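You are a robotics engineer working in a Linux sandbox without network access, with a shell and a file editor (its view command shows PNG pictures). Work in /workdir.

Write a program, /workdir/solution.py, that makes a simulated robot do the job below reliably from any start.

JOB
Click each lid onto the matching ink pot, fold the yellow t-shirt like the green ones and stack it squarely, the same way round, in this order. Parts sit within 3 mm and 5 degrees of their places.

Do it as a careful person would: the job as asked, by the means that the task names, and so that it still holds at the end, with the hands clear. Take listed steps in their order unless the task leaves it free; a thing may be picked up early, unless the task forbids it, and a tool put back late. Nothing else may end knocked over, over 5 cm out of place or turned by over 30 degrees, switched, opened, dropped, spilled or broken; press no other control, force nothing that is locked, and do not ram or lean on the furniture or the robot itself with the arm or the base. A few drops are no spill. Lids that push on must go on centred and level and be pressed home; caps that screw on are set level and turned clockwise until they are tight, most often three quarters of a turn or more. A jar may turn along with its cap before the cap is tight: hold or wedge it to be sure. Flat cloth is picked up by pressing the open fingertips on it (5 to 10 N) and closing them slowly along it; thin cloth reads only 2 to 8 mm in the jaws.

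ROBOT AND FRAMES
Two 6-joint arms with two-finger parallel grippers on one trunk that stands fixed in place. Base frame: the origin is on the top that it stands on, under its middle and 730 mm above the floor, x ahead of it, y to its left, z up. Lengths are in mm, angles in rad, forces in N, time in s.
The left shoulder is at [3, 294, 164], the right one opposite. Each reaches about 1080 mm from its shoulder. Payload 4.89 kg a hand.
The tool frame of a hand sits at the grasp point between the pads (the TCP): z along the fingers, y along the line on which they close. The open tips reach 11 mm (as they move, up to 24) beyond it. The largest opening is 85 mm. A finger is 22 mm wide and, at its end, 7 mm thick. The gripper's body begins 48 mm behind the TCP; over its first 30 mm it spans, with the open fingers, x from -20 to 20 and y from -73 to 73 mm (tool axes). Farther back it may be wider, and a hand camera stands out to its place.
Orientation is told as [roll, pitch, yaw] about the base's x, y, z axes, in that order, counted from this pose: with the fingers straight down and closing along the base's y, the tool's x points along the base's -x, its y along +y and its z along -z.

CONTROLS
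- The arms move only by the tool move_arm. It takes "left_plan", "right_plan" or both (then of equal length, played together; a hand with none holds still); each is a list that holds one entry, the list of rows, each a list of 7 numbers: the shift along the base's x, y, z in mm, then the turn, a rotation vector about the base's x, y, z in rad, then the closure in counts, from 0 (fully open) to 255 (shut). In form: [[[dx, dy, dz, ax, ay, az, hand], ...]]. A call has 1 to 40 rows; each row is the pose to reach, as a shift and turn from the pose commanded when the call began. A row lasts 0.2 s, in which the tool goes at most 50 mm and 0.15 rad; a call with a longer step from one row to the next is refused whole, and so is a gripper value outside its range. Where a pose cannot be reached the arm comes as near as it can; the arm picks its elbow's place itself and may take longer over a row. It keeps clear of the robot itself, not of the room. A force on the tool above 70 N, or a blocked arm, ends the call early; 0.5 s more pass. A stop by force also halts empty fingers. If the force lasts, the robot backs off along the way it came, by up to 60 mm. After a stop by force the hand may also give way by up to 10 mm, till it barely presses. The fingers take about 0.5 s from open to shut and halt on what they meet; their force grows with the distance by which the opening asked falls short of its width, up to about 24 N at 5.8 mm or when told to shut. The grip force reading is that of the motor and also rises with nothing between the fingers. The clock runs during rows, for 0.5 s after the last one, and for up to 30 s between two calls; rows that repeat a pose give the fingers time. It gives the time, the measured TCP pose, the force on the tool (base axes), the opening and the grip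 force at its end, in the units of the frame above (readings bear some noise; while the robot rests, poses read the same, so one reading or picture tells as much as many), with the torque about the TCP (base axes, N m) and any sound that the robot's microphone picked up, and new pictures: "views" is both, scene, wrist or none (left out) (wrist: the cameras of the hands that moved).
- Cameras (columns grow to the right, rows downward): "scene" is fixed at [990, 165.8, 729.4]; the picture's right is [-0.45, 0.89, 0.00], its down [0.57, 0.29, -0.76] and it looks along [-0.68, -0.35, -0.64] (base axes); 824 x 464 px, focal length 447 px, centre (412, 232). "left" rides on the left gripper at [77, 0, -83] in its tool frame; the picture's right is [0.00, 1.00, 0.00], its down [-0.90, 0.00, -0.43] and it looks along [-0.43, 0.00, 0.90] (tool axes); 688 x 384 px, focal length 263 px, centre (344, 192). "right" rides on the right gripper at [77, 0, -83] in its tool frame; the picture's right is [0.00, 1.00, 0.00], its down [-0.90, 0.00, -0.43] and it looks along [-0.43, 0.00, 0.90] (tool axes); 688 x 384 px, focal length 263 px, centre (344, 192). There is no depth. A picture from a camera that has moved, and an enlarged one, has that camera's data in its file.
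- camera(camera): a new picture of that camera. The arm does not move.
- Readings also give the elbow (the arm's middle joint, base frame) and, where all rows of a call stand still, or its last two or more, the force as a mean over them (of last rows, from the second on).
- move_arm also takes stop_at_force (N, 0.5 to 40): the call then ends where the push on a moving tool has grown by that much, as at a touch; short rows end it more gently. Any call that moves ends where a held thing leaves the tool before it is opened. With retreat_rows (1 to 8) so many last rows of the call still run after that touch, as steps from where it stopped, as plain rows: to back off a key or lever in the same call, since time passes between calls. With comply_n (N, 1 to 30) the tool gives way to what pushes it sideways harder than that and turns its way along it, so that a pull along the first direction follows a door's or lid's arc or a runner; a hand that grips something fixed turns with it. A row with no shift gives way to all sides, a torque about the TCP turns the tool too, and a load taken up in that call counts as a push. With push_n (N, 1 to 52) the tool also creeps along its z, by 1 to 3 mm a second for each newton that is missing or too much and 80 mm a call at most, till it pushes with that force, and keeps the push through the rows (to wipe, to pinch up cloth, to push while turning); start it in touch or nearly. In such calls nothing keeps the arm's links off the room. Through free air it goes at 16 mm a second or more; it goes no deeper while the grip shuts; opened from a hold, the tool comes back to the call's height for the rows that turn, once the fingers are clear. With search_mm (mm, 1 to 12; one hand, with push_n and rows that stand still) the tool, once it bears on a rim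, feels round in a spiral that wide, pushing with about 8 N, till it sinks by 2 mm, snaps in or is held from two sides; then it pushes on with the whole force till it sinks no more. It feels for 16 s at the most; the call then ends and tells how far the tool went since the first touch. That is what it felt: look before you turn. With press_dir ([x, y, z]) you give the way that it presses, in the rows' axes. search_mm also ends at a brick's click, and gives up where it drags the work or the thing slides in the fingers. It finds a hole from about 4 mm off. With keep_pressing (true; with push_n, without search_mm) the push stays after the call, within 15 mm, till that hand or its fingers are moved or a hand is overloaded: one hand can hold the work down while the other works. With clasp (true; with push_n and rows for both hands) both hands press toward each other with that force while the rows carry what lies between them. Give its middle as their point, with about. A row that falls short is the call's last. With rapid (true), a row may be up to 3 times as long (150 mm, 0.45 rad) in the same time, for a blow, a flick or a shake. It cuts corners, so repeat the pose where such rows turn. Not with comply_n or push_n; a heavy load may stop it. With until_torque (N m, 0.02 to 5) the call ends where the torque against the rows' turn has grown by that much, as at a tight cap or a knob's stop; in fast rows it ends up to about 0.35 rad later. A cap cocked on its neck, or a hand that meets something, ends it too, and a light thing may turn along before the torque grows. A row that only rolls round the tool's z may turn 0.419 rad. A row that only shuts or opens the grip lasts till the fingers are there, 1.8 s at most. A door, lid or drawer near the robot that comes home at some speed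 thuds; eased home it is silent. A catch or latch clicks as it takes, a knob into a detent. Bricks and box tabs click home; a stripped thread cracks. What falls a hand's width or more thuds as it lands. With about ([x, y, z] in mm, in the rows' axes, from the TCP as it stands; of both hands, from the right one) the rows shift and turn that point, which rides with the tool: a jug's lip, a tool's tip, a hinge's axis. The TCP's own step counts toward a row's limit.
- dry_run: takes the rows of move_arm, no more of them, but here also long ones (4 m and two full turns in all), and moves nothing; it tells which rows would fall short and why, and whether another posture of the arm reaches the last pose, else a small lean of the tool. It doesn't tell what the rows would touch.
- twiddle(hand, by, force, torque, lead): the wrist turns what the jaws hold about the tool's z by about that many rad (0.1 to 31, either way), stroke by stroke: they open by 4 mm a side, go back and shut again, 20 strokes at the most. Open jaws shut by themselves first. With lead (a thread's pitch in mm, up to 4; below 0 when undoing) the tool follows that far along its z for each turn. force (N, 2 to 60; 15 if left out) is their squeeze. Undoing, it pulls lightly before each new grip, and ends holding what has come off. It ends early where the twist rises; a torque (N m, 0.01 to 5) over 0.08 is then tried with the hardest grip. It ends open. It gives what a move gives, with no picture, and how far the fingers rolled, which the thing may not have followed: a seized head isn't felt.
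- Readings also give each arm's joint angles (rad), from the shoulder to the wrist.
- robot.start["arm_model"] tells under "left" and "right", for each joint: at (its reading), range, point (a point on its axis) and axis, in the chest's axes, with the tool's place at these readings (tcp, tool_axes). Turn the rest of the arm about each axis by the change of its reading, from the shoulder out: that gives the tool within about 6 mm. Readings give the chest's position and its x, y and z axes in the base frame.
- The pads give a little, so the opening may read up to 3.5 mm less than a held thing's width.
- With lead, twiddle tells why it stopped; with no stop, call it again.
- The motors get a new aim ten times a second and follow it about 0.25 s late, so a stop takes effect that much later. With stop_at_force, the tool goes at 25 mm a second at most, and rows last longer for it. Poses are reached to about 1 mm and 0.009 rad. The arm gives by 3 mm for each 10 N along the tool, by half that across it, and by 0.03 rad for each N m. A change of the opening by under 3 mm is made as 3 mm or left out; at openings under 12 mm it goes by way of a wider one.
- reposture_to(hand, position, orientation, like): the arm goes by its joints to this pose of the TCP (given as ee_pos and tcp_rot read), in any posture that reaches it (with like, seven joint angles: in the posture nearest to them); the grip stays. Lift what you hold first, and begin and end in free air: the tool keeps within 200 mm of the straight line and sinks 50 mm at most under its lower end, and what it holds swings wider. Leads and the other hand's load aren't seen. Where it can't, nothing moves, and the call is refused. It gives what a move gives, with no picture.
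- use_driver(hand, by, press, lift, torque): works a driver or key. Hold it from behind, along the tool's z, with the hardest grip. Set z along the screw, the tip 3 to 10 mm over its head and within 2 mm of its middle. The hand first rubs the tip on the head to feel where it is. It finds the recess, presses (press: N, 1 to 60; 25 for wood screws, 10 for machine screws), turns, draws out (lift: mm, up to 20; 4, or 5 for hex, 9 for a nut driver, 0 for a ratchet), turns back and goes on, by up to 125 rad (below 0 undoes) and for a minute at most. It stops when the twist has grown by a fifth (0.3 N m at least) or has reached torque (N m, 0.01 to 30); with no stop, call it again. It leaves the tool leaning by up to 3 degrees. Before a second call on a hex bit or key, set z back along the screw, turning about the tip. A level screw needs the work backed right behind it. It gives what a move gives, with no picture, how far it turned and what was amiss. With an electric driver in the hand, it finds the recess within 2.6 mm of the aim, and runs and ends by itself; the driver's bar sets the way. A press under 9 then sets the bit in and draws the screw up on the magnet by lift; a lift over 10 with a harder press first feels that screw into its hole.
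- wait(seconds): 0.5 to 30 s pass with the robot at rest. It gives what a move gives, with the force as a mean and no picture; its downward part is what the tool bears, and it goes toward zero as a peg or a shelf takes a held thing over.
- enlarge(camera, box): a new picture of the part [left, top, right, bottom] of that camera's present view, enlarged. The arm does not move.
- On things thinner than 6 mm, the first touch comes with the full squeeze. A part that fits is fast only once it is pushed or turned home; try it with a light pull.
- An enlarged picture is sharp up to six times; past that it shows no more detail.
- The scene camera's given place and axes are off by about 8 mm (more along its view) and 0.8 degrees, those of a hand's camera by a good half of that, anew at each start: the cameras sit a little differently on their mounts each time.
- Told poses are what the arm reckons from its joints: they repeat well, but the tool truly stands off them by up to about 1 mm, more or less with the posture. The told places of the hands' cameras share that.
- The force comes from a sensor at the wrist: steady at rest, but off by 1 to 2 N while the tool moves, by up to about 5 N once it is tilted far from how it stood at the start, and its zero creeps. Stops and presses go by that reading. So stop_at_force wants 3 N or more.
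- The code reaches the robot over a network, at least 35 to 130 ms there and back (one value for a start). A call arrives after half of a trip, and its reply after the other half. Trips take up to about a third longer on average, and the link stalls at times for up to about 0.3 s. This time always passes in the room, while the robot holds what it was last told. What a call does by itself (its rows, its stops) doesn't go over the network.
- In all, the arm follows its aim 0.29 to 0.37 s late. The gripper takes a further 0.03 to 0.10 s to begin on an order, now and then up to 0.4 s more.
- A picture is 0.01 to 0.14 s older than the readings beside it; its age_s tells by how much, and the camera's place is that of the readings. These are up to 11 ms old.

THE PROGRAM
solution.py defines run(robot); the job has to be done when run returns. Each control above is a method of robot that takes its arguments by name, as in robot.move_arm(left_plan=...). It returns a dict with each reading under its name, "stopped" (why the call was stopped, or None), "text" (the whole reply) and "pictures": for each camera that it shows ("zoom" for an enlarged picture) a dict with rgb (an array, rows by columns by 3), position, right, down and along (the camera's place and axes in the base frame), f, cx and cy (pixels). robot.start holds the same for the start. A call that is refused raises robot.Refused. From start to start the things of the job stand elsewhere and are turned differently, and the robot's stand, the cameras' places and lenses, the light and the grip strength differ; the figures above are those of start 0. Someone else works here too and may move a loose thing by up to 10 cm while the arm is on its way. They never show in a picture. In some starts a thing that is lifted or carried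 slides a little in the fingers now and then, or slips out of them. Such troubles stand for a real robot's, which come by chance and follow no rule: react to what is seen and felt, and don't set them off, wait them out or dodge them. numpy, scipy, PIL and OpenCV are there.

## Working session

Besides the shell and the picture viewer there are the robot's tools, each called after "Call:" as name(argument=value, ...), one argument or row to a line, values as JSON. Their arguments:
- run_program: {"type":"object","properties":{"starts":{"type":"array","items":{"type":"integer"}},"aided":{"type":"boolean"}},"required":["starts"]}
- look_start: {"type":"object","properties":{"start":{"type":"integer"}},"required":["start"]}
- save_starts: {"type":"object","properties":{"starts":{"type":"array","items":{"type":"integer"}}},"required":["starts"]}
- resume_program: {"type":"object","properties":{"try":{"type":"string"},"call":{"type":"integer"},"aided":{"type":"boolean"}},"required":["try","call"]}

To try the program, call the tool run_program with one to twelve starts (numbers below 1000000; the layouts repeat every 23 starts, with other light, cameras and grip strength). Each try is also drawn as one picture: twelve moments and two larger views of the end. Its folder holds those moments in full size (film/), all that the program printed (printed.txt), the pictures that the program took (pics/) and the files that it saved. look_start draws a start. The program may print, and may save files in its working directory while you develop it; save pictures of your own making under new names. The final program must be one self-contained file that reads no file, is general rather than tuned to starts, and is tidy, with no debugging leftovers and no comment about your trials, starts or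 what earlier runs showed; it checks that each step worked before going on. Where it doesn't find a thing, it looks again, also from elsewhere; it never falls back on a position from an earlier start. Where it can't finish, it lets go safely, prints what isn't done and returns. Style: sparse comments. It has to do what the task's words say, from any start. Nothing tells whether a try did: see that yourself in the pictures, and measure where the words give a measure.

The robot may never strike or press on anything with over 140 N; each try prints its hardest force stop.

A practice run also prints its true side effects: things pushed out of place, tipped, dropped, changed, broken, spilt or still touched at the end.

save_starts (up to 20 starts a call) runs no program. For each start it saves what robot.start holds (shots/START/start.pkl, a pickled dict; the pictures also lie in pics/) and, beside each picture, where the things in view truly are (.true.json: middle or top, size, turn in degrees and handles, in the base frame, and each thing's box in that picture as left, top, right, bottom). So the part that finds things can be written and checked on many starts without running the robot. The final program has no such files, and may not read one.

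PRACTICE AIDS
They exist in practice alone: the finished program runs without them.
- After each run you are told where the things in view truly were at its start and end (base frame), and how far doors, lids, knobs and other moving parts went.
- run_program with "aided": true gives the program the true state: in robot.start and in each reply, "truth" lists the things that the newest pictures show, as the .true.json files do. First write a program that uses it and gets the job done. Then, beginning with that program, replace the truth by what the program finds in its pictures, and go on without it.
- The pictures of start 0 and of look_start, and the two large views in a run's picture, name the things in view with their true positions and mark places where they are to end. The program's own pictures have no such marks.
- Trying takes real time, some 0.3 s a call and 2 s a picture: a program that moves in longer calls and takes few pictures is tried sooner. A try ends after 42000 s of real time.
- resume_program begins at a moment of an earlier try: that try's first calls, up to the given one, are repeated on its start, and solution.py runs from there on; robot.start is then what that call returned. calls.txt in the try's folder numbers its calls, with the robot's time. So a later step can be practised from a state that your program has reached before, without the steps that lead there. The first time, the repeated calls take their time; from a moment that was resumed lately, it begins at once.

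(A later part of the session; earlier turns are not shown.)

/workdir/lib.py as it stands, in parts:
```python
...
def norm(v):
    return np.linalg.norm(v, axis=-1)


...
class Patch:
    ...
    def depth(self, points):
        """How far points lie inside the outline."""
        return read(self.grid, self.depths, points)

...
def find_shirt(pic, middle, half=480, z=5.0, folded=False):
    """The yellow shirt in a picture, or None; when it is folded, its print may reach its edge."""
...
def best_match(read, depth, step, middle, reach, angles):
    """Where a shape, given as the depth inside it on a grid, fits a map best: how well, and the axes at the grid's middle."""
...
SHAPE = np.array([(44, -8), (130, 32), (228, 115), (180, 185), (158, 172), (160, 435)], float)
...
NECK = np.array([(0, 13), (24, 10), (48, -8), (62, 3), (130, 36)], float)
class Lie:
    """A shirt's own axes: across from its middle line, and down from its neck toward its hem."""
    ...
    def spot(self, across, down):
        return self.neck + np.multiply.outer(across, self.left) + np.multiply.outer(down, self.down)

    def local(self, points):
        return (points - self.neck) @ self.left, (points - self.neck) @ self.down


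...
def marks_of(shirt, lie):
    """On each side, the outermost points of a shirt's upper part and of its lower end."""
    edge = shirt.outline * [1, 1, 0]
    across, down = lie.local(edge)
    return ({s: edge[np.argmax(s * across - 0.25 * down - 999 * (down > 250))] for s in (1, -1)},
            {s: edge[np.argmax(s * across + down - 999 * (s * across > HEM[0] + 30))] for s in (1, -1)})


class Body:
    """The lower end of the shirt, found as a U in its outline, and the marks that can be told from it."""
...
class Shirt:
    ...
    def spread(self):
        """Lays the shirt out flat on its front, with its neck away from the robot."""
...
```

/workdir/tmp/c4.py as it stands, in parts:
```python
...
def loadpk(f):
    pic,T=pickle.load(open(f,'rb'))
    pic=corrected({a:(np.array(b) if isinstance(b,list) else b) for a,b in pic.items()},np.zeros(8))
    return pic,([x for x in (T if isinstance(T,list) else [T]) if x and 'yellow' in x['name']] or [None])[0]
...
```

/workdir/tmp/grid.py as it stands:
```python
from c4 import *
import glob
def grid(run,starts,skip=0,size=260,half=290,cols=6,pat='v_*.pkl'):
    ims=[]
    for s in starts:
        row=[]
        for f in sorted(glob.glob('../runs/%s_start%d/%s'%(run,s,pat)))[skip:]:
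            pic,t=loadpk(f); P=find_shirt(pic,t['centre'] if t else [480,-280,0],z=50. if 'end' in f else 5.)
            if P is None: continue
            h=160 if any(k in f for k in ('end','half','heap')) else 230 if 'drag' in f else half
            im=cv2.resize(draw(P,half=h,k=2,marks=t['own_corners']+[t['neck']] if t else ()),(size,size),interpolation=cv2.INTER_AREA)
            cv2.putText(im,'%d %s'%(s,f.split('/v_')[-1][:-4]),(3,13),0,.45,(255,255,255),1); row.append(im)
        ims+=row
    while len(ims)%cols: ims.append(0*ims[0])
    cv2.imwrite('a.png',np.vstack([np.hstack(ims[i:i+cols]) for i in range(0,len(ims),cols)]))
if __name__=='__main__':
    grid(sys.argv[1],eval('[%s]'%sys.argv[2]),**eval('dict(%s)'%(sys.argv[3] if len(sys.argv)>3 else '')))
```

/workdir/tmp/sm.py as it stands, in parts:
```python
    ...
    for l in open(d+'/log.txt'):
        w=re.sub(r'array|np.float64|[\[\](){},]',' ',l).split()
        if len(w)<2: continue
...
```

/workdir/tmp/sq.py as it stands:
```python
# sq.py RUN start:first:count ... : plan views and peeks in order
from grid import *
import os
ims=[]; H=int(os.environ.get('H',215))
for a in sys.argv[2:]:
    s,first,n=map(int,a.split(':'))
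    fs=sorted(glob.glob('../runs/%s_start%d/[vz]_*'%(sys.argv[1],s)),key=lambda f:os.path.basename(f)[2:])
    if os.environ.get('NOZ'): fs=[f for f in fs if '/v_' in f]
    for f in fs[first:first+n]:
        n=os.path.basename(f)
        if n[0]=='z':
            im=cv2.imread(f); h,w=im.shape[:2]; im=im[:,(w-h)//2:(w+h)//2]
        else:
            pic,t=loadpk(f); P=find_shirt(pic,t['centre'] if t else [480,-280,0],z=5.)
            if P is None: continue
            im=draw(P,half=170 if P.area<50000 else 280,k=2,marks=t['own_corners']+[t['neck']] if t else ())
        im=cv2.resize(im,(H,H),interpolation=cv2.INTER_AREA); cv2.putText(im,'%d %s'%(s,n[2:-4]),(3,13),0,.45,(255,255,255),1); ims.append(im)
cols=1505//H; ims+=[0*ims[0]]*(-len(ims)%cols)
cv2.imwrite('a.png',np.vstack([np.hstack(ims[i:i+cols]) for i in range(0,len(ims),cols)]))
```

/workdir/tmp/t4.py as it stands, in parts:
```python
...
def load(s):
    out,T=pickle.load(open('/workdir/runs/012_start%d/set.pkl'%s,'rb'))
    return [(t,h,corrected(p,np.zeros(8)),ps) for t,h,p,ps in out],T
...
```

```bash
cd /workdir/tmp; python sm.py 051 | cut -c1-1300
```

```text
184 (106) B- 5.6 B- <hem0:98,cuff2:27> 8.2/7.3 STOP: LOST B- <hem1:28,cuff3:131> <hem1:63,cuff3:131> E0_-0.4_0.2 5.0/7.9 STOP: spa386 B- <cuff2:12,cuff3:131> <hem1:66,cuff2:12> E0_0.9_0.2 4.3/2.6 STOP: spa362 B- <hem1:64,cuff3:11> E0_0.4_0.0 7.3/3.3 STOP: spa447 B- <cuff2:10,cuff3:7> E0_-0.6_0.0 3.6/3.6 spa450 STOP: B.92:118/15@78 <cuff2:19,hem1:5> <cuff2:19,hem0:5> <hem1:5,hem0:5> E0_0.8_0.2 3.3/3.3 STOP: spa298 STOP:left hand out of reach, approached as far as the arm can: row 19 (ro B.84:89/5P@35 <cuff2:6,hem0:19> <cuff2:165,hem0:19> E1_1.2_0.0 2.6/3.3 spa450 STOP: B- <hem0:5,hem1:4> <hem0:5,cuff3:191> <hem1:4,cuff3:191> E0_-0.2_0.2 3.6/4.0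 STOP:stops so far: 1', "stopped in row 7 (left hand): the force on the to spa310 STOP:left hand out of reach, approached as far as the arm can: row 20 (ro B- <cuff3:134,cuff2:7> <cuff3:134,hem1:8> <cuff2:7,cuff3:163> E0_-0.7_0.2 3.6/8.2 STOP:stops so far: 1', "stopped in row 6 (right hand): the force on the t spa256 STOP:left hand out of reach, approached as far as the arm can: row 17 (ro B- <cuff2:11,hem0:72> E0_0.8_0.2 3.6/3.3 spa450 B- <cuff3:9,hem0:62> <cuff2:18,cuff3:9> <hem1:73,hem0:62> <hem1:178,hem0:62> 2.3 B- <hem1:175,hem1:63> 3.3/2.3 STOP:stops so far: 1', "stopped in row 6 (right hand): the force on the t spa221 B.87:127/9@72 E0
185 (101) B- 4.1 B- <cuff3:36,cuff2:56> 7.6/8.9 STOP: spa311 B- <hem1:26,cuff3:49> E0_0.8_0.0 5.9/6.5 STOP: spa428 B- <hem0:200,cuff3:39> E0_-1.3_0.0 3.5/6.8 STOP: spa284 B.87:37/8@-152 E1_1.4_-1.2 2.7/2.4 STOP: spa280 B- <hem1:9,cuff2:170> E0_-0.6_0.0 5.9/3.2 STOP: spa422 B- <hem0:22,cuff2:210> E0_-0.6_0.0 4.1/4.3 spa451 B- <hem0:10,hem1:18> E0_1.6_0.1 4.3/4.3 STOP: spa254 STOP:left hand out of reach, approached as far as the arm can: row 20 (ro B.84:160/15@-51 <cuff2:31,hem1:52> E1_0.9_0.0 4.1/6.8 STOP:stops so far: 1', "stopped in row 6 (left hand): the force on the to spa294 B.94:109/20@-7 dra271 2.4/3.5 B.87:98/23@-17 dra256 for230 3.5/3.2 B.89:125/22@-19 E0_-0.1_-0.0 5.1/4.1 STOP:stops so far: 1', "stopped in row 12 (right hand): the force on the spa297 B.92:93/32@-15 dra265 3.5/4.1 B.87:84/51@-22 dra286 for286 2.7/2.7 <run_path>.Unfinished: the shirt could not be spread out (9227)
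186 (107) B- 6.5 B- <hem0:106,cuff2:30> 5.0/7.2 STOP: spa393 B- <hem1:19,cuff2:11> E1_0.1_0.1 4.0/6.1 STOP: spa347 STOP:left hand out of reach, approached as far as the arm can: row 24 (ro B.83:12/7P@-38 <cuff2:13,cuff3:11> E0_0.6_0.0 3.6/3.2 spa450 B.99:98/17@-178 E1_1.9_-1.2 2.5/2.5 STOP: spa287 B.96:6/6P@111 <hem1:6,cuff2:139> E0_-0.6_0.0 3.6/4.0 STOP: spa446 B- <cuff3:12,cuff2:214> E0_-1.4_0.0 3.6/7.9 STOP: spa324 B.95:75/16P@169 E1_0.1_-0.1 3.2/3.2 STOP: spa303 B.0:8/5@-7 X-2 3.6/2.5 2.9/2.9 bul3 st435x185 2.9/2.9 bu219x185 sh-3,160 7.6/6.5 bu223x191 out10 M0.38/0.45 sh-0,-155 bu221x193 (7473)
187 (92) B- 4.3 B- <hem1:103,cuff3:12> <hem1:103,cuff3:12> <hem0:68,cuff3:12> <hem1:54,cuff3:12> <hem1:103,cuff3:85> 4.3 B- <hem1:92,cuff2:90> 8.5/2.0 STOP: LOST B- <cuff2:112,hem1:98> 5.2/3.2 STOP: spa411 B- <hem1:112,cuff3:11> E0_0.3_0.2 4.9/3.6 STOP: spa420 B- <cuff2:13,cuff3:1> E0_1.2_-0.1 4.0/4.3 spa450 B.89:122/18@-124 E1_-1.5_0.0 3.2/0.0 LOST B.87:123/18@-124 E1_-1.5_0.0 2.9/0.0 LOST B.86:121/15@58 <cuff3:6,hem1:8> E0_0.5_0.2 4.3/3.2 spa449 B- <cuff3:8,cuff2:8> E1_-0.4_-0.1 3.6/4.3 spa450 B.95:95/16@-34 dra237 3.2/2.9 B.97:11/3@-25 X40 for155 3.2/3.6 B.92:6/4@-22 X-7 2.9/3.2 3.6/2.9 bul3 st441x171 2.3/2.3 bu223x183 sh0,220 7.2/7.6 bu230x190 out8 M0.46/0.27 sh-8,-189 bu229x190 (8701)
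188 (106) B- 3.5 B- <hem0:112,cuff2:33> 2.4/6.4 STOP: spa406 B- <cuff2:20,hem1:57> E0_-0.1_0.1 7.7/3.3 STOP: spa373 B- <cuff2:16,cuff3:14> E0_0.4_0.0 5.9/3.5 spa450 B.94:106/15@-180 E1_-0.0_0.0 3.5/2.4 STOP: spa281 B- <cuff2:204,hem0:8> E0_-1.2_0.0 3.5/4.0 spa449 B- <hem1:17,hem0:13> E0_-0.4_0.1 3.3/3.3 STOP: spa307 B.84:44/5P@39 <cuff3:161,hem0:17> E0_1.7_0.1 3.3/3.3 STOP:stops so far: 1', 'stopped in row 13 (left hand): the arm was blocke spa418 B- <hem1:11,hem0:17> <cuff2:44,hem0:17> E1_-1.2_0.0 4.4/4.0 spa451 B- <hem0:16,cuff3:9> <hem0:16,hem1:144> E0_0.6_0.0 3.3/3.3 spa449 B- <hem0:3,cuff2:10> E0_0.6_0.0 4.0/3.5 spa450 B- <hem0:10,cuff3:7> <cuff3:7,cuff2:8> E0_-0.7_0.0 3.5/5.3 spa449 B.0:121/16@-174 E0_0.4_0.1 2.0/2.9 STOP:stops so far: 2', 'stopped in row 8 (left hand): the arm was blocked spa266 B.99:4/4P@-150 E1_-0.5_-0.0 2.4/3.3 STOP:stops so far: 2', "stopped in row 12 (right hand): the force on the spa301 <run_path>.Unfinished: the shirt could not be spread out (8905)
189 (85) B- 3.6 B- <cuff3:34,cuff2:49> 3.6/8.0 STOP: spa310 B.87:150/25P@80 E1_1.8_0.0 3.2/3.6 STOP:right hand out of reach, approached as far as the arm can: row 14 (r spa335 B.83:179/16@173 <hem1:15,hem0:11> E0_1.4_0.0 3.2/3.2 STOP: spa292 STOP: B.83:64/12P@-164 <hem0:51,cuff2:148> E1_-1.3_0.0 3.2/2.8 spa449 B- <cuff3:9,hem0:24> E0_-0.7_0.0 3.6/4.8 STOP: spa364 B- <cuff3:11,cuff2:7> E0_1.1_0.0 4.8/3.2 spa450 B.96:102/15P@-179 E1_-0.0_0.0 4.0/3.6 STOP: spa298 B.85:12/6@-1 <cuff2:4,hem1:12> E1_1.4_0.0 4.4/3.6 STOP: spa372 B.83:35/8@80 2.8/3.2 spa472 T287_322_328 dra200 3.6/3.2 B.97:4/2@-1 X54 for76 2.8/2.8 B.98:10/5@1 X-1 2.8/3.6 3.2/3.2 bul-0 st437x165 5.6/4.0 bu218x175 sh-41,44 6.8/7.6 bu213x174 out12 M0.36/0.69 sh38,-45 bu211x173 (9409)
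190 (96) B- 3.1 B- <hem0:90,cuff2:30> 5.4/6.8 STOP: spa412 B- <cuff2:19,hem1:19> E0_0.1_0.1 6.5/4.1 STOP: spa348 STOP:left hand out of reach, approached as far as the arm can: row 23 (ro B- <cuff3:9,hem1:47> E0_-1.6_0.0 3.1/2.0 spa450 B- <cuff3:11,cuff2:9> E0_0.7_0.0 3.1/3.1 spa449 B.98:106/14P@-179 E1_-0.2_-0.0 2.7/2.4 STOP: spa302 B- <hem0:6,cuff2:198> E0_1.8_0.1 3.1/2.7 spa451 B- <hem0:8,hem1:16> E0_1.1_0.1 4.1/3.7 STOP: spa285 STOP: B- <hem0:13,cuff3:140> E0_0.7_0.0 3.1/2.7 STOP: spa442 B- <hem0:15,hem1:25> <cuff2:13,cuff3:228> E0_-0.7_0.1 3.7/2.7 STOP: spa298 STOP:left hand out of reach, approached as far as the arm can: row 21 (ro B- <cuff2:22,hem0:5> E0_0.4_0.0 6.1/3.1 spa451 B- <cuff2:33,cuff3:9> E0_0.8_0.0 2.7/3.7 spa450 B.99:107/15@-179 E1_-0.1_-0.0 2.0/2.7 STOP: spa300 B.97:11/10P@-10 E0_2.2_-1.2 2.0/3.1 STOP: spa312 <run_path>.Unfinished: the shirt could not be spread out (9046)
191 (90) B- 3.8 B- <hem0:110,cuff2:28> 7.7/4.9 STOP: spa280 B- <hem1:35,cuff3:9> E0_0.3_-0.1 9.1/3.5 STOP: spa300 B.82:209/34P@129 <cuff3:6,cuff2:16> E0_-0.1_0.0 4.5/4.5 spa450 B.93:94/14P@-176 E1_-0.2_0.0 3.5/2.8 STOP: spa288 B.91:9/7@-8 X-1 5.2/3.1 B.96:24/9@-9 dra81 2.4/3.8 B.96:12/5@-6 X0 2.4/3.5 3.5/2.8 bul3 st429x176 0.0/3.5 st426x176 0.0/3.5 st426x176 0.0/3.5 st418x176 0.0/3.5 run_path>.Unfinished: the shirt does not lie neatly folded on the pile (5953)
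```

```bash
cd /workdir && grep -h -B3 "stops so far\|out of reach" runs/051_start18[48]/log.txt | grep -v "look\|pair\|body\|ready" | sed 's/array//g;s/np.float64//g' | cut -c1-330 | head -40; cat runs/051_start184/printed.txt | head; cd tmp; NOZ=1 H=215 python sq.py 051 188:2:14 190:3:14 189:2:10
```

```text
[5534] move True {'right': (([ 592.5, -453.8,  451.9]), 3.3, ([-0.2,  0.6,  0.1])), 'left': (([701.8, -17.7, 448.6]), 3.6, ([-0.4,  0. , -0.5]))} []
[5534] span 449.6098628996631 450
[5634] move True {'right': (([ 486.7, -426.1,  366.7]), 3.3, ([0.7, 0. , 0.4])), 'left': (([594.6,   8.1, 362.7]), 3.6, ([-0.4,  0.3, -0.7]))} []
--
[6029] move False {'right': (([ 599.8, -178.8,  450. ]), 3.3, ([-1.2,  1.7, -1.1])), 'left': (([420.1,  58.9, 445.6]), 3.3, ([ 1.9, -2.5,  0. ]))} ["stopped in row 7 (right hand): the force on the tool changed by as much as was asked; the commanded pose now lies on the row's line, as far along as t"]
[6029] span 297.9615920400788 450
[6073] move True {'right': (([ 510.4, -241.1,  363.5]), 3.3, ([ 0.3,  1. , -0.3])), 'left': (([334.7, -11.7, 361.5]), 3.3, ([ 1. , -1.4, -0.3]))} []
[6130] move False {'right': (([ 307.8, -394.7,  123.4]), 3.3, ([ 0.1,  0.7, -0.3])), 'left': (([ 134.8, -163.3,  125.3]), 3.3, ([ 1.2, -1.6,  0.1]))} ['left hand out of reach, approached as far as the arm can: row 19 (row 19: the arm would meet the other arm; short by 5.0 mm and 0.0 rad)']
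--
[6177] note E1,1.2,0.0
[6333] pinch {'left': (([ 1. , -0.6,  0. ,  1. ]), ([ 464.2, -137.3,    7.7]), 2.6), 'right': (([ 0. , -0.8, -0.8,  0. ]), ([  69.9, -190.8,    3.6]), 3.3)} ['stops so far: 1']
[6425] move True {'left': (([686.5, -81.1, 443.8]), 2.6, ([-0.6,  0.8, -0.4])), 'right': (([ 609.4, -392. ,  449. ]), 3.3, ([0.1, 0. , 0.2]))} ['stops so far: 1']
[6539] move True {'left': (([703. , -18. , 444.3]), 2.6, ([-0.9, -0.2, -0.6])), 'right': (([ 593.5, -454.6,  448.2]), 3.3, ([ 0.4,  1.2, -0.3]))} ['stops so far: 1']
[6539] span 450.14833332313947 450
[6626] move True {'left': (([595.3,   7.6, 359.4]), 2.6, ([-0.2, -0.2, -0.8])), 'right': (([ 487.3, -427.1,  363.5]), 3.3, ([0.6, 0.6, 0.8]))} ['stops so far: 1']
--
[6878] note E0,-0.2,0.2
[7056] pinch {'right': (([ 0. ,  0. , -0.6,  0.5]), ([ 402.2, -256.3,    2. ]), 3.6), 'left': (([ 0. ,  0. , -0.3, -0.5]), ([212.3, -76.9,   3.9]), 4.0)} ['stops so far: 1']
[7232] move True {'right': (([ 588.7, -164.3,  448. ]), 3.6, ([-0.2,  0.1, -0.7])), 'left': (([430.2,  44.8, 445.7]), 4.0, ([ 0.4, -1.5, -0.2]))} ['stops so far: 1']
[7304] move False {'right': (([ 602.7, -183. ,  448. ]), 3.6, ([-1.2,  2. , -0.7])), 'left': (([415.7,  63.7, 446.2]), 4.0, ([ 2.3, -3.6,  0. ]))} ['stops so far: 1', "stopped in row 7 (left hand): the force on the tool changed by as much as was asked; the commanded pose now lies on the row's line, as far along as th"]
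[7304] span 309.56781663830344 450
[7417] move True {'right': (([ 513.8, -246. ,  362.6]), 3.6, ([-0.4,  1.2, -0.5])), 'left': (([332.3,  -7.2, 360.9]), 4.0, ([ 1.7, -2.3, -0.2]))} ['stops so far: 1']
[7573] move False {'right': (([ 301.4, -407.5,  110. ]), 3.6, ([-0.1,  1.6, -0.4])), 'left': (([ 121.7, -167.6,  110.6]), 4.0, ([ 2. , -2.7,  0.3]))} ['left hand out of reach, approached as far as the arm can: row 20 (row 20: the arm would meet the other arm; short by 4.0 mm and 0.0 rad)', 'stops so far: 1']
--
[7674] note E0,-0.7,0.2
[7893] pinch {'right': (([ 0. , -0.3, -0.8,  1. ]), ([ 289.4, -162.3,    2.9]), 3.6), 'left': (([ 0. , -0.3, -0.3,  0. ]), ([  77.2, -123.5,    4.9]), 8.2)} ['stops so far: 1']
[8014] move True {'right': (([ 575.8, -146.5,  449.4]), 3.3, ([ 0.9,  0. , -0.4])), 'left': (([445.2,  27.1, 446.4]), 4.0, ([ 0.5, -1.3, -0.1]))} ['stops so far: 1']
[8078] move False {'right': (([ 587.7, -161.8,  448.2]), 3.6, ([-1.1,  2.3, -0.6])), 'left': (([433.6,  42.3, 446.1]), 4.0, ([ 2.3, -3.2, -0.1]))} ['stops so far: 1', "stopped in row 6 (right hand): the force on the tool changed by as much as was asked; the commanded pose now lies on the row's line, as far along as t"]
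[8078] span 255.7725457408732 450
[8162] move True {'right': (([ 497.4, -224.8,  364.1]), 3.3, ([ 0.2,  1.2, -0.5])), 'left': (([347.4, -28.9, 361.5]), 4.0, ([ 1.7, -1.8,  0.1]))} ['stops so far: 1']
[8233] move False {'right': (([ 315.8, -362.5,  151.7]), 3.3, ([ 0.3,  1.2, -0.4])), 'left': (([ 168.8, -164. ,  151.8]), 4.0, ([ 1. , -1.7,  0.2]))} ['left hand out of reach, approached as far as the arm can: row 17 (row 17: the arm would meet the other arm; short by 5.0 mm and 0.0 rad)', 'stops so far: 1']
--
[8293] note E0,0.8,0.2
[8420] pinch {'right': (([ 0. ,  0. , -0.6,  0.5]), ([ 324.2, -323. ,    2.6]), 3.6), 'left': (([ 0. ,  0. , -0.3, -0.5]), ([365.4, -66. ,   1.8]), 3.3)} ['stops so far: 1']
[8550] move True {'right': (([ 588.8, -164.3,  447.9]), 3.6, ([ 0.2, -0.1, -0.4])), 'left': (([431.2,  44.6, 445.7]), 3.3, ([ 0.2, -1.6, -0.1]))} ['stops so far: 1']
[8670] move True {'right': (([ 645.9, -239. ,  447.5]), 3.6, ([-0.4,  1.4, -0.3])), 'left': (([373.5, 118.7, 445.6]), 3.3, ([ 1.4, -2.6, -0.4]))} ['stops so far: 1']
[8670] span 449.5702363126011 450
[8752] move True {'right': (([ 557.6, -304.8,  363.3]), 3.6, ([ 0.3,  0.9, -0.4])), 'left': (([287.4,  52. , 361. ]), 3.3, ([ 1.2, -2.1, -0.4]))} ['stops so far: 1']
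[8918] move True {'right': (([ 270.5, -522.4,   15.1]), 3.6, ([0.2, 1.2, 0.3])), 'left': (([   0.4, -166.1,   12.8]), 3.3, ([ 1.4, -2.3,  0.3]))} ['stops so far: 1']
--
Not done: the shirt could not be spread out
```

View /workdir/tmp/a.png

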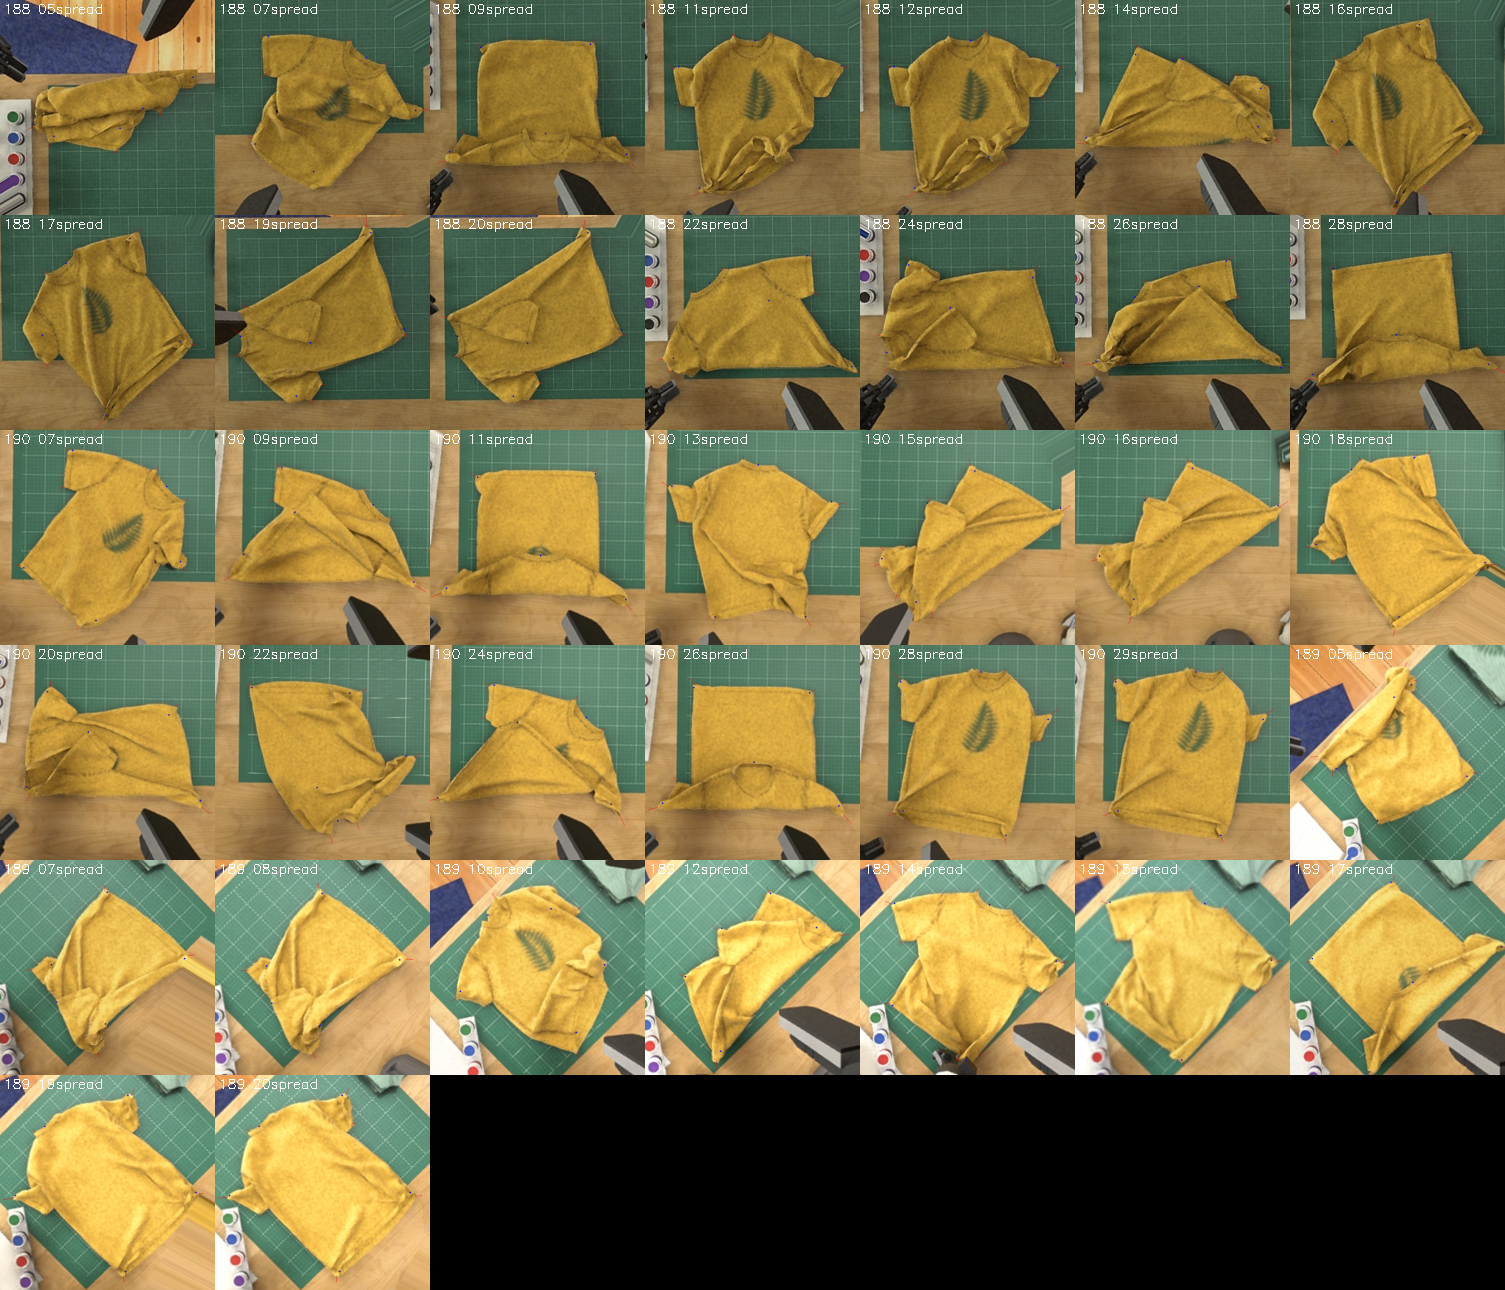

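```bash
cd /workdir && grep -h -B2 "was blocked" runs/051_start188/log.txt | sed 's/array//g;s/np.float64//g' | cut -c1-250; grep -n -i "block\|stop" runs/051_start184/calls.txt | grep -v "stop_at" | head -5 | cut -c1-200; head -c 600 runs/051_start184/calls.txt; echo; grep -A12 "strip 4" runs/051_start191/log.txt | grep "strip\|pinch" | sed 's/array//g;s/np.float64//g' | cut -c1-230 | head -8; grep "table" runs/051_start1{88,91,87}/log.txt; grep "pinch.* 0.0)" runs/051_start187/log.txt | sed 's/array//g;s/np.float64//g' | cut -c1-230; cd tmp; NOZ=1 H=300 python sq.py 051 191:4:8 187:6:3 185:12:4
```

```text
[4993] pinch {'left': (([1., 0., 0., 1.]), ([ 561.7, -117.4,    2.9]), 3.3), 'right': (([ 0. , -0.6, -0.3,  1. ]), ([ 206.4, -262.5,    4.3]), 3.3)} []
[5057] move True {'left': (([ 175.3, -295.9,  444. ]), 3.3, ([ 0.5,  0.5, -0.8])), 'right': (([ 341.6, -570.9,  447.2]), 3.3, ([ 0.6, -0.2, -0.5]))} []
[5092] move False {'left': (([ 151.6, -254.3,  443.8]), 3.3, ([ 1.1, -0.6, -0.6])), 'right': (([ 366.6, -612.6,  446.6]), 3.3, ([-0.2,  0. , -0.4]))} ['stops so far: 1', 'stopped in row 13 (left hand): the arm was blocked (arm near the other arm); th
--
[8024] pinch {'left': (([ 1. ,  0. , -0.3,  1. ]), ([557.8, -29.7,   2.7]), 2.0), 'right': (([1., 0., 0., 1.]), ([ 598.8, -304.1,    1.8]), 2.9)} ['stops so far: 1']
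[8115] move True {'left': (([ 206.5, -345.9,  445.2]), 2.0, ([ 0.3,  0.6, -0.5])), 'right': (([ 310.3, -520.8,  443.8]), 2.9, ([ 0.4, -0.3, -0.4]))} ['stops so far: 1']
[8133] move False {'left': (([ 190.5, -319.4,  445.5]), 2.0, ([ 0.6,  0.2, -0.4])), 'right': (([ 326.7, -547.8,  444.1]), 2.9, ([ 0.8, -0.8,  0.1]))} ['stops so far: 2', 'stopped in row 8 (left hand): the arm was blocked (arm near the other arm); the
1 1.7 s move_arm
2 1.8 s camera
3 5.2 s move_arm
4 5.3 s camera
5 9.9 s move_arm
6 10.0 s camera
7 14.4 s move_arm
8 14.6 s camera
9 18.8 s move_arm
10 18.9 s camera
11 29.0 s move_arm
12 29.1 s camera
13 33.9 s move_arm
14 34.0 s camera
15 37.8 s move_arm
16 37.9 s camera
17 43.7 s move_arm
18 43.8 s camera
19 47.0 s camera
20 54.9 s move_arm
21 63.7 s move_arm
22 65.4 s move_arm
23 65.5 s camera
24 71.0 s move_arm
25 71.1 s camera
26 103.7 s move_arm
27 103.8 s camera
28 106.9 s move_arm
29 107.0 s dry_run
30 108.4 s move_arm
31 116.1 s move_arm
32 119.9 s move_arm
33 122.0 s move_arm
34 125
[5021] strip 429.3206236977677 175.66567662994743 {1: ((80.25813380414266), (423.94605252111035)), -1: ((-86.0873855883827), (413.01272761264016))}
[5132] pinch {'right': (([ 1. ,  0.3, -0.3,  1. ]), ([ 246.2, -225.8,    6.8]), 0.0), 'left': (([0. , 0.6, 0.6, 1. ]), ([278.3, -84.8,   3.3]), 3.5)} []
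[5158] strip 425.78625076523747 175.79932025202362 {1: ((79.81756836617157), (423.2381691448596)), -1: ((-88.23274999341072), (400.4420523938121))}
[5367] pinch {'right': (([ 1. ,  0.3, -0.3,  1. ]), ([ 249.6, -226.5,    7.5]), 0.0), 'left': (([0. , 0.6, 0.6, 1. ]), ([291.7, -83.7,   3. ]), 3.5)} []
[5430] strip 425.75548302606865 175.660516384656 {1: ((75.28991490417218), (426.76358012054357)), -1: ((-88.64438254569627), (391.24443056075154))}
[5675] pinch {'right': (([ 1. ,  0.3, -0.3,  1. ]), ([ 246.8, -222.5,    7.7]), 0.0), 'left': (([0. , 0.6, 0.6, 1. ]), ([301.2, -86. ,   3.3]), 3.5)} []
[5730] strip 418.48398713087784 175.79593899404526 {1: ((75.09873917517753), (418.20733222087296)), -1: ((-89.86782525746243), (387.3238217899166))}
[5906] pinch {'right': (([ 1. ,  0.3, -0.3,  1. ]), ([ 254.8, -222.7,    7.8]), 0.0), 'left': (([0. , 0.6, 0.3, 1. ]), ([302.6, -83.4,   4.4]), 3.5)} []
runs/051_start188/log.txt:[106] table [ 575.7 -267.1    0. ] 0.0 557.9998779296875 441.9999694824219 223.99998474121094 253.99998474121094
runs/051_start191/log.txt:[90] table [ 525.9 -263.     0. ] 0.0 550.0 440.0 221.0 253.0
runs/051_start187/log.txt:[92] table [ 372.  -263.5    0. ] 0.0 551.9998779296875 441.99993896484375 220.99996948242188 253.99996948242188
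[4417] pinch {'left': (([ 1. ,  0. , -0.6,  0.5]), ([302.7, -76.6,   1.7]), 3.2), 'right': (([ 1. ,  0. , -0.6,  0.5]), ([ 574.9, -127.4,    3. ]), 0.0)} []
[4601] pinch {'left': (([ 1. ,  0. , -0.6,  0.5]), ([303.5, -83.2,   1.5]), 2.9), 'right': (([ 1. ,  0. , -0.6,  0.5]), ([ 573. , -135.4,    1.9]), 0.0)} []
```

View /workdir/tmp/a.png

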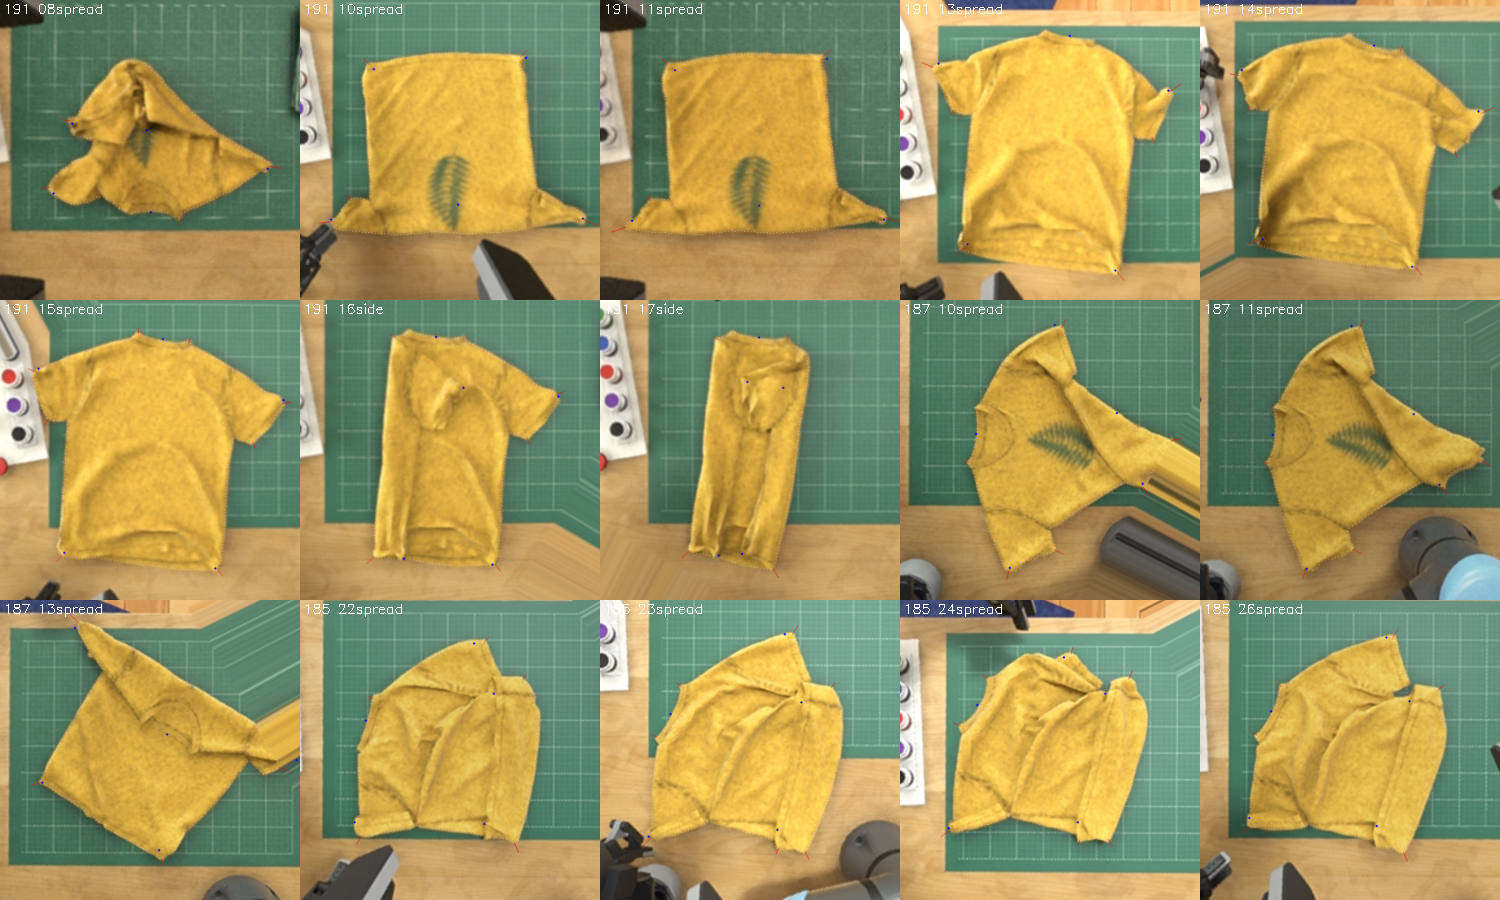

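```bash
cd /workdir/tmp && cat grid.py | head -30; cat > yk.py <<'EOF'
from grid import *
import os,sys,pickle
import lib
lib.say=lambda *a:0
def yoke_depth(step=4):
    down,across=np.mgrid[-48:209:step,-272:273:step]
    poly=np.vstack([NECK[:1],SHAPE,(SHAPE*[-1,1])[::-1]]).astype(np.float32)
    return np.array([[cv2.pointPolygonTest(poly,(float(a),float(d)),True) for a,d in zip(*r)] for r in zip(across,down)])
D=yoke_depth()
def yoke(shirt):
    fit,lie=best_match(lambda p:shirt.depth(p)>0,D,4,shirt.middle,220,np.arange(72)*np.pi/36)
    return fit,Lie(lie.spot(0,-80),lie.angle)
if __name__=='__main__':
  rows=[]
  fs=sorted(glob.glob('../runs/051_*/v_*spread.pkl'))+sorted(glob.glob('../runs/04[45]_*/v_*spread.pkl'))
  for f in fs[int(sys.argv[1])::2]:
    pic,t=loadpk(f)
    if not t: continue
    P=find_shirt(pic,t['centre'],z=5.)
    if P is None or P.cut>40 or P.area<60000: continue
    oc=np.array(t['own_corners'])[:,:2]
    def err(c,idx):
        c=np.array([c[1],c[-1]])[:,:2]; return min(norm(c-oc[idx]).max(),norm(c[::-1]-oc[idx]).max())
    fit,lie=yoke(P); c=marks_of(P,lie)[0]; b=Body(P)
    rows.append((f[8:].replace('_start',':').replace('/v_',':')[:-10],fit,err(c,[2,3]),min(s*lie.local(c[s])[0] for s in c),b.fit,min(b.wings),err(b.cuff,[2,3]),err(b.hem,[0,1]),min(b.short,999),b.print,P.area/1000))
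  pickle.dump(rows,open('yk%s.pkl'%sys.argv[1],'wb'))
EOF
(timeout 570 python yk.py 0 &) ; timeout 570 python yk.py 1; sleep 20; python - <<'EOF'
import pickle
r=pickle.load(open('yk0.pkl','rb'))+pickle.load(open('yk1.pkl','rb'))
print(len(r))
print('yoke fit: cufferr/minwing')
print(' '.join('%.2f:%.0f/%.0f'%x[1:4] for x in sorted(r,key=lambda x:-x[1]) if .5<x[1]<.86))
print('U fit: minwing cufferr hemerr short')
print(' '.join('%.2f:%.0f,%.0f,%.0f,%.0f'%x[4:9] for x in sorted(r,key=lambda x:-x[4]) if x[4]>.76 and x[1]<.8))
EOF
```

```text
from c4 import *
import glob
def grid(run,starts,skip=0,size=260,half=290,cols=6,pat='v_*.pkl'):
    ims=[]
    for s in starts:
        row=[]
        for f in sorted(glob.glob('../runs/%s_start%d/%s'%(run,s,pat)))[skip:]:
            pic,t=loadpk(f); P=find_shirt(pic,t['centre'] if t else [480,-280,0],z=50. if 'end' in f else 5.)
            if P is None: continue
            h=160 if any(k in f for k in ('end','half','heap')) else 230 if 'drag' in f else half
            im=cv2.resize(draw(P,half=h,k=2,marks=t['own_corners']+[t['neck']] if t else ()),(size,size),interpolation=cv2.INTER_AREA)
            cv2.putText(im,'%d %s'%(s,f.split('/v_')[-1][:-4]),(3,13),0,.45,(255,255,255),1); row.append(im)
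        ims+=row
    while len(ims)%cols: ims.append(0*ims[0])
    cv2.imwrite('a.png',np.vstack([np.hstack(ims[i:i+cols]) for i in range(0,len(ims),cols)]))
if __name__=='__main__':
    grid(sys.argv[1],eval('[%s]'%sys.argv[2]),**eval('dict(%s)'%(sys.argv[3] if len(sys.argv)>3 else '')))
148
yoke fit: cufferr/minwing
0.83:29/228 0.82:9/229 0.81:16/206 0.81:12/228 0.80:30/227 0.80:31/228 0.80:12/220 0.79:10/235 0.79:13/227 0.79:12/218 0.79:23/215 0.79:19/224 0.79:16/224 0.79:14/213 0.78:16/227 0.78:9/223 0.78:39/219 0.78:12/227 0.78:19/227 0.78:22/227 0.78:27/225 0.78:20/207 0.77:18/224 0.77:29/198 0.77:15/215 0.77:10/239 0.77:15/222 0.77:342/218 0.77:28/190 0.76:9/221 0.76:12/227 0.76:9/238 0.76:12/231 0.75:14/204 0.75:24/227 0.75:13/205 0.75:14/223 0.75:13/228 0.75:12/205 0.75:16/228 0.75:21/224 0.75:13/213 0.74:45/189 0.74:14/218 0.74:14/220 0.74:13/221 0.74:18/219 0.74:14/231 0.74:27/227 0.73:13/231 0.73:10/242 0.73:21/218 0.72:11/236 0.72:15/229 0.72:16/226 0.72:14/222 0.71:30/197 0.71:10/242 0.70:16/207 0.70:56/192 0.69:33/237 0.69:14/226 0.69:13/230 0.69:5/221 0.68:14/193 0.68:21/215 0.66:211/229 0.64:286/217 0.64:228/169 0.64:6/201 0.64:182/214 0.64:36/189 0.63:297/219 0.63:26/157 0.62:18/220 0.62:17/222 0.62:10/233 0.61:239/210 0.61:289/226 0.61:319/226 0.61:129/191 0.61:307/228 0.61:6/174 0.61:6/174 0.61:350/228 0.61:242/225 0.61:235/207 0.61:240/225 0.60:264/208 0.59:314/224 0.59:10/208 0.59:295/217 0.59:11/235 0.59:299/220 0.59:310/222 0.59:37/195 0.58:302/214 0.58:9/175 0.58:298/212 0.58:10/232 0.58:334/214 0.58:332/218 0.58:343/212 0.58:318/207 0.58:230/227 0.57:235/207 0.57:300/229 0.57:341/225 0.56:300/229 0.56:343/210 0.56:300/216 0.56:350/204 0.56:315/227 0.56:35/157 0.56:299/207 0.55:326/212 0.55:173/169 0.55:311/208 0.55:199/231 0.54:23/202 0.54:330/210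 0.54:202/182 0.54:352/199 0.54:199/177 0.54:310/227 0.54:332/217 0.53:307/226 0.53:341/211 0.53:342/226 0.53:333/213 0.53:326/219 0.52:288/214 0.52:326/219 0.52:353/216 0.52:246/160 0.52:182/188 0.52:331/199 0.51:338/205 0.51:272/188 0.51:335/193 0.51:352/225 0.50:278/84
U fit: minwing cufferr hemerr short
1.00:220,16,13,13 1.00:223,6,4,144 1.00:215,16,4,150 1.00:218,15,15,8 1.00:224,9,4,143 1.00:217,12,8,7 1.00:227,22,9,7 1.00:234,12,8,6 1.00:183,45,9,11 1.00:219,13,2,15 1.00:239,16,4,121 1.00:220,14,11,25 1.00:223,16,11,15 0.99:213,14,9,15 0.99:213,9,15,12 0.99:189,14,9,7 0.99:214,18,13,19 0.99:240,18,11,99 0.99:219,34,16,143 0.99:207,6,8,37 0.99:236,25,8,109 0.99:223,27,6,12 0.99:239,13,11,12 0.99:240,18,12,96 0.99:219,12,10,10 0.99:224,13,7,17 0.99:210,23,10,16 0.99:200,29,6,4 0.99:210,14,12,9 0.99:218,16,8,28 0.99:203,15,12,18 0.99:144,22,5,10 0.98:194,20,9,11 0.98:222,12,15,14 0.98:209,27,16,144 0.98:236,10,5,9 0.98:221,24,12,7 0.98:224,11,12,13 0.98:232,18,4,106 0.98:229,14,16,14 0.98:191,13,25,12 0.98:228,13,17,15 0.97:242,10,21,11 0.97:217,29,18,143 0.97:238,10,15,4 0.97:189,13,23,11 0.97:222,13,25,11 0.97:224,16,25,10 0.97:211,21,13,13 0.97:229,12,6,13 0.97:230,6,10,102 0.96:219,16,15,11 0.96:238,9,17,3 0.96:193,36,16,6 0.96:229,12,12,23 0.96:219,14,14,11 0.96:211,14,11,163 0.95:230,15,6,52 0.95:110,92,5,75 0.95:237,8,14,95 0.94:218,25,18,160 0.94:211,16,14,141 0.94:237,23,8,105 0.94:152,232,281,108 0.94:190,30,19,176 0.93:241,17,18,94 0.93:235,7,16,94 0.93:231,10,9,6 0.92:154,255,282,93 0.92:141,455,321,118 0.91:232,4,14,92 0.90:195,12,13,9 0.90:143,433,304,129 0.89:147,455,310,122 0.88:149,289,272,125 0.87:141,208,255,127 0.87:165,78,20,35 0.87:159,270,284,83 0.87:147,284,279,97 0.87:139,216,327,152 0.87:147,456,310,122 0.86:143,452,316,122 0.85:192,9,18,12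 0.84:186,47,31,44 0.84:157,183,257,160 0.83:201,14,14,13 0.83:178,26,52,89 0.83:183,363,274,179 0.83:220,9,11,34 0.83:181,357,279,181 0.82:166,314,323,64 0.81:84,242,238,209 0.81:214,34,14,162 0.80:39,329,303,189 0.79:51,328,425,182 0.77:197,22,33,47 0.76:111,338,404,47
```

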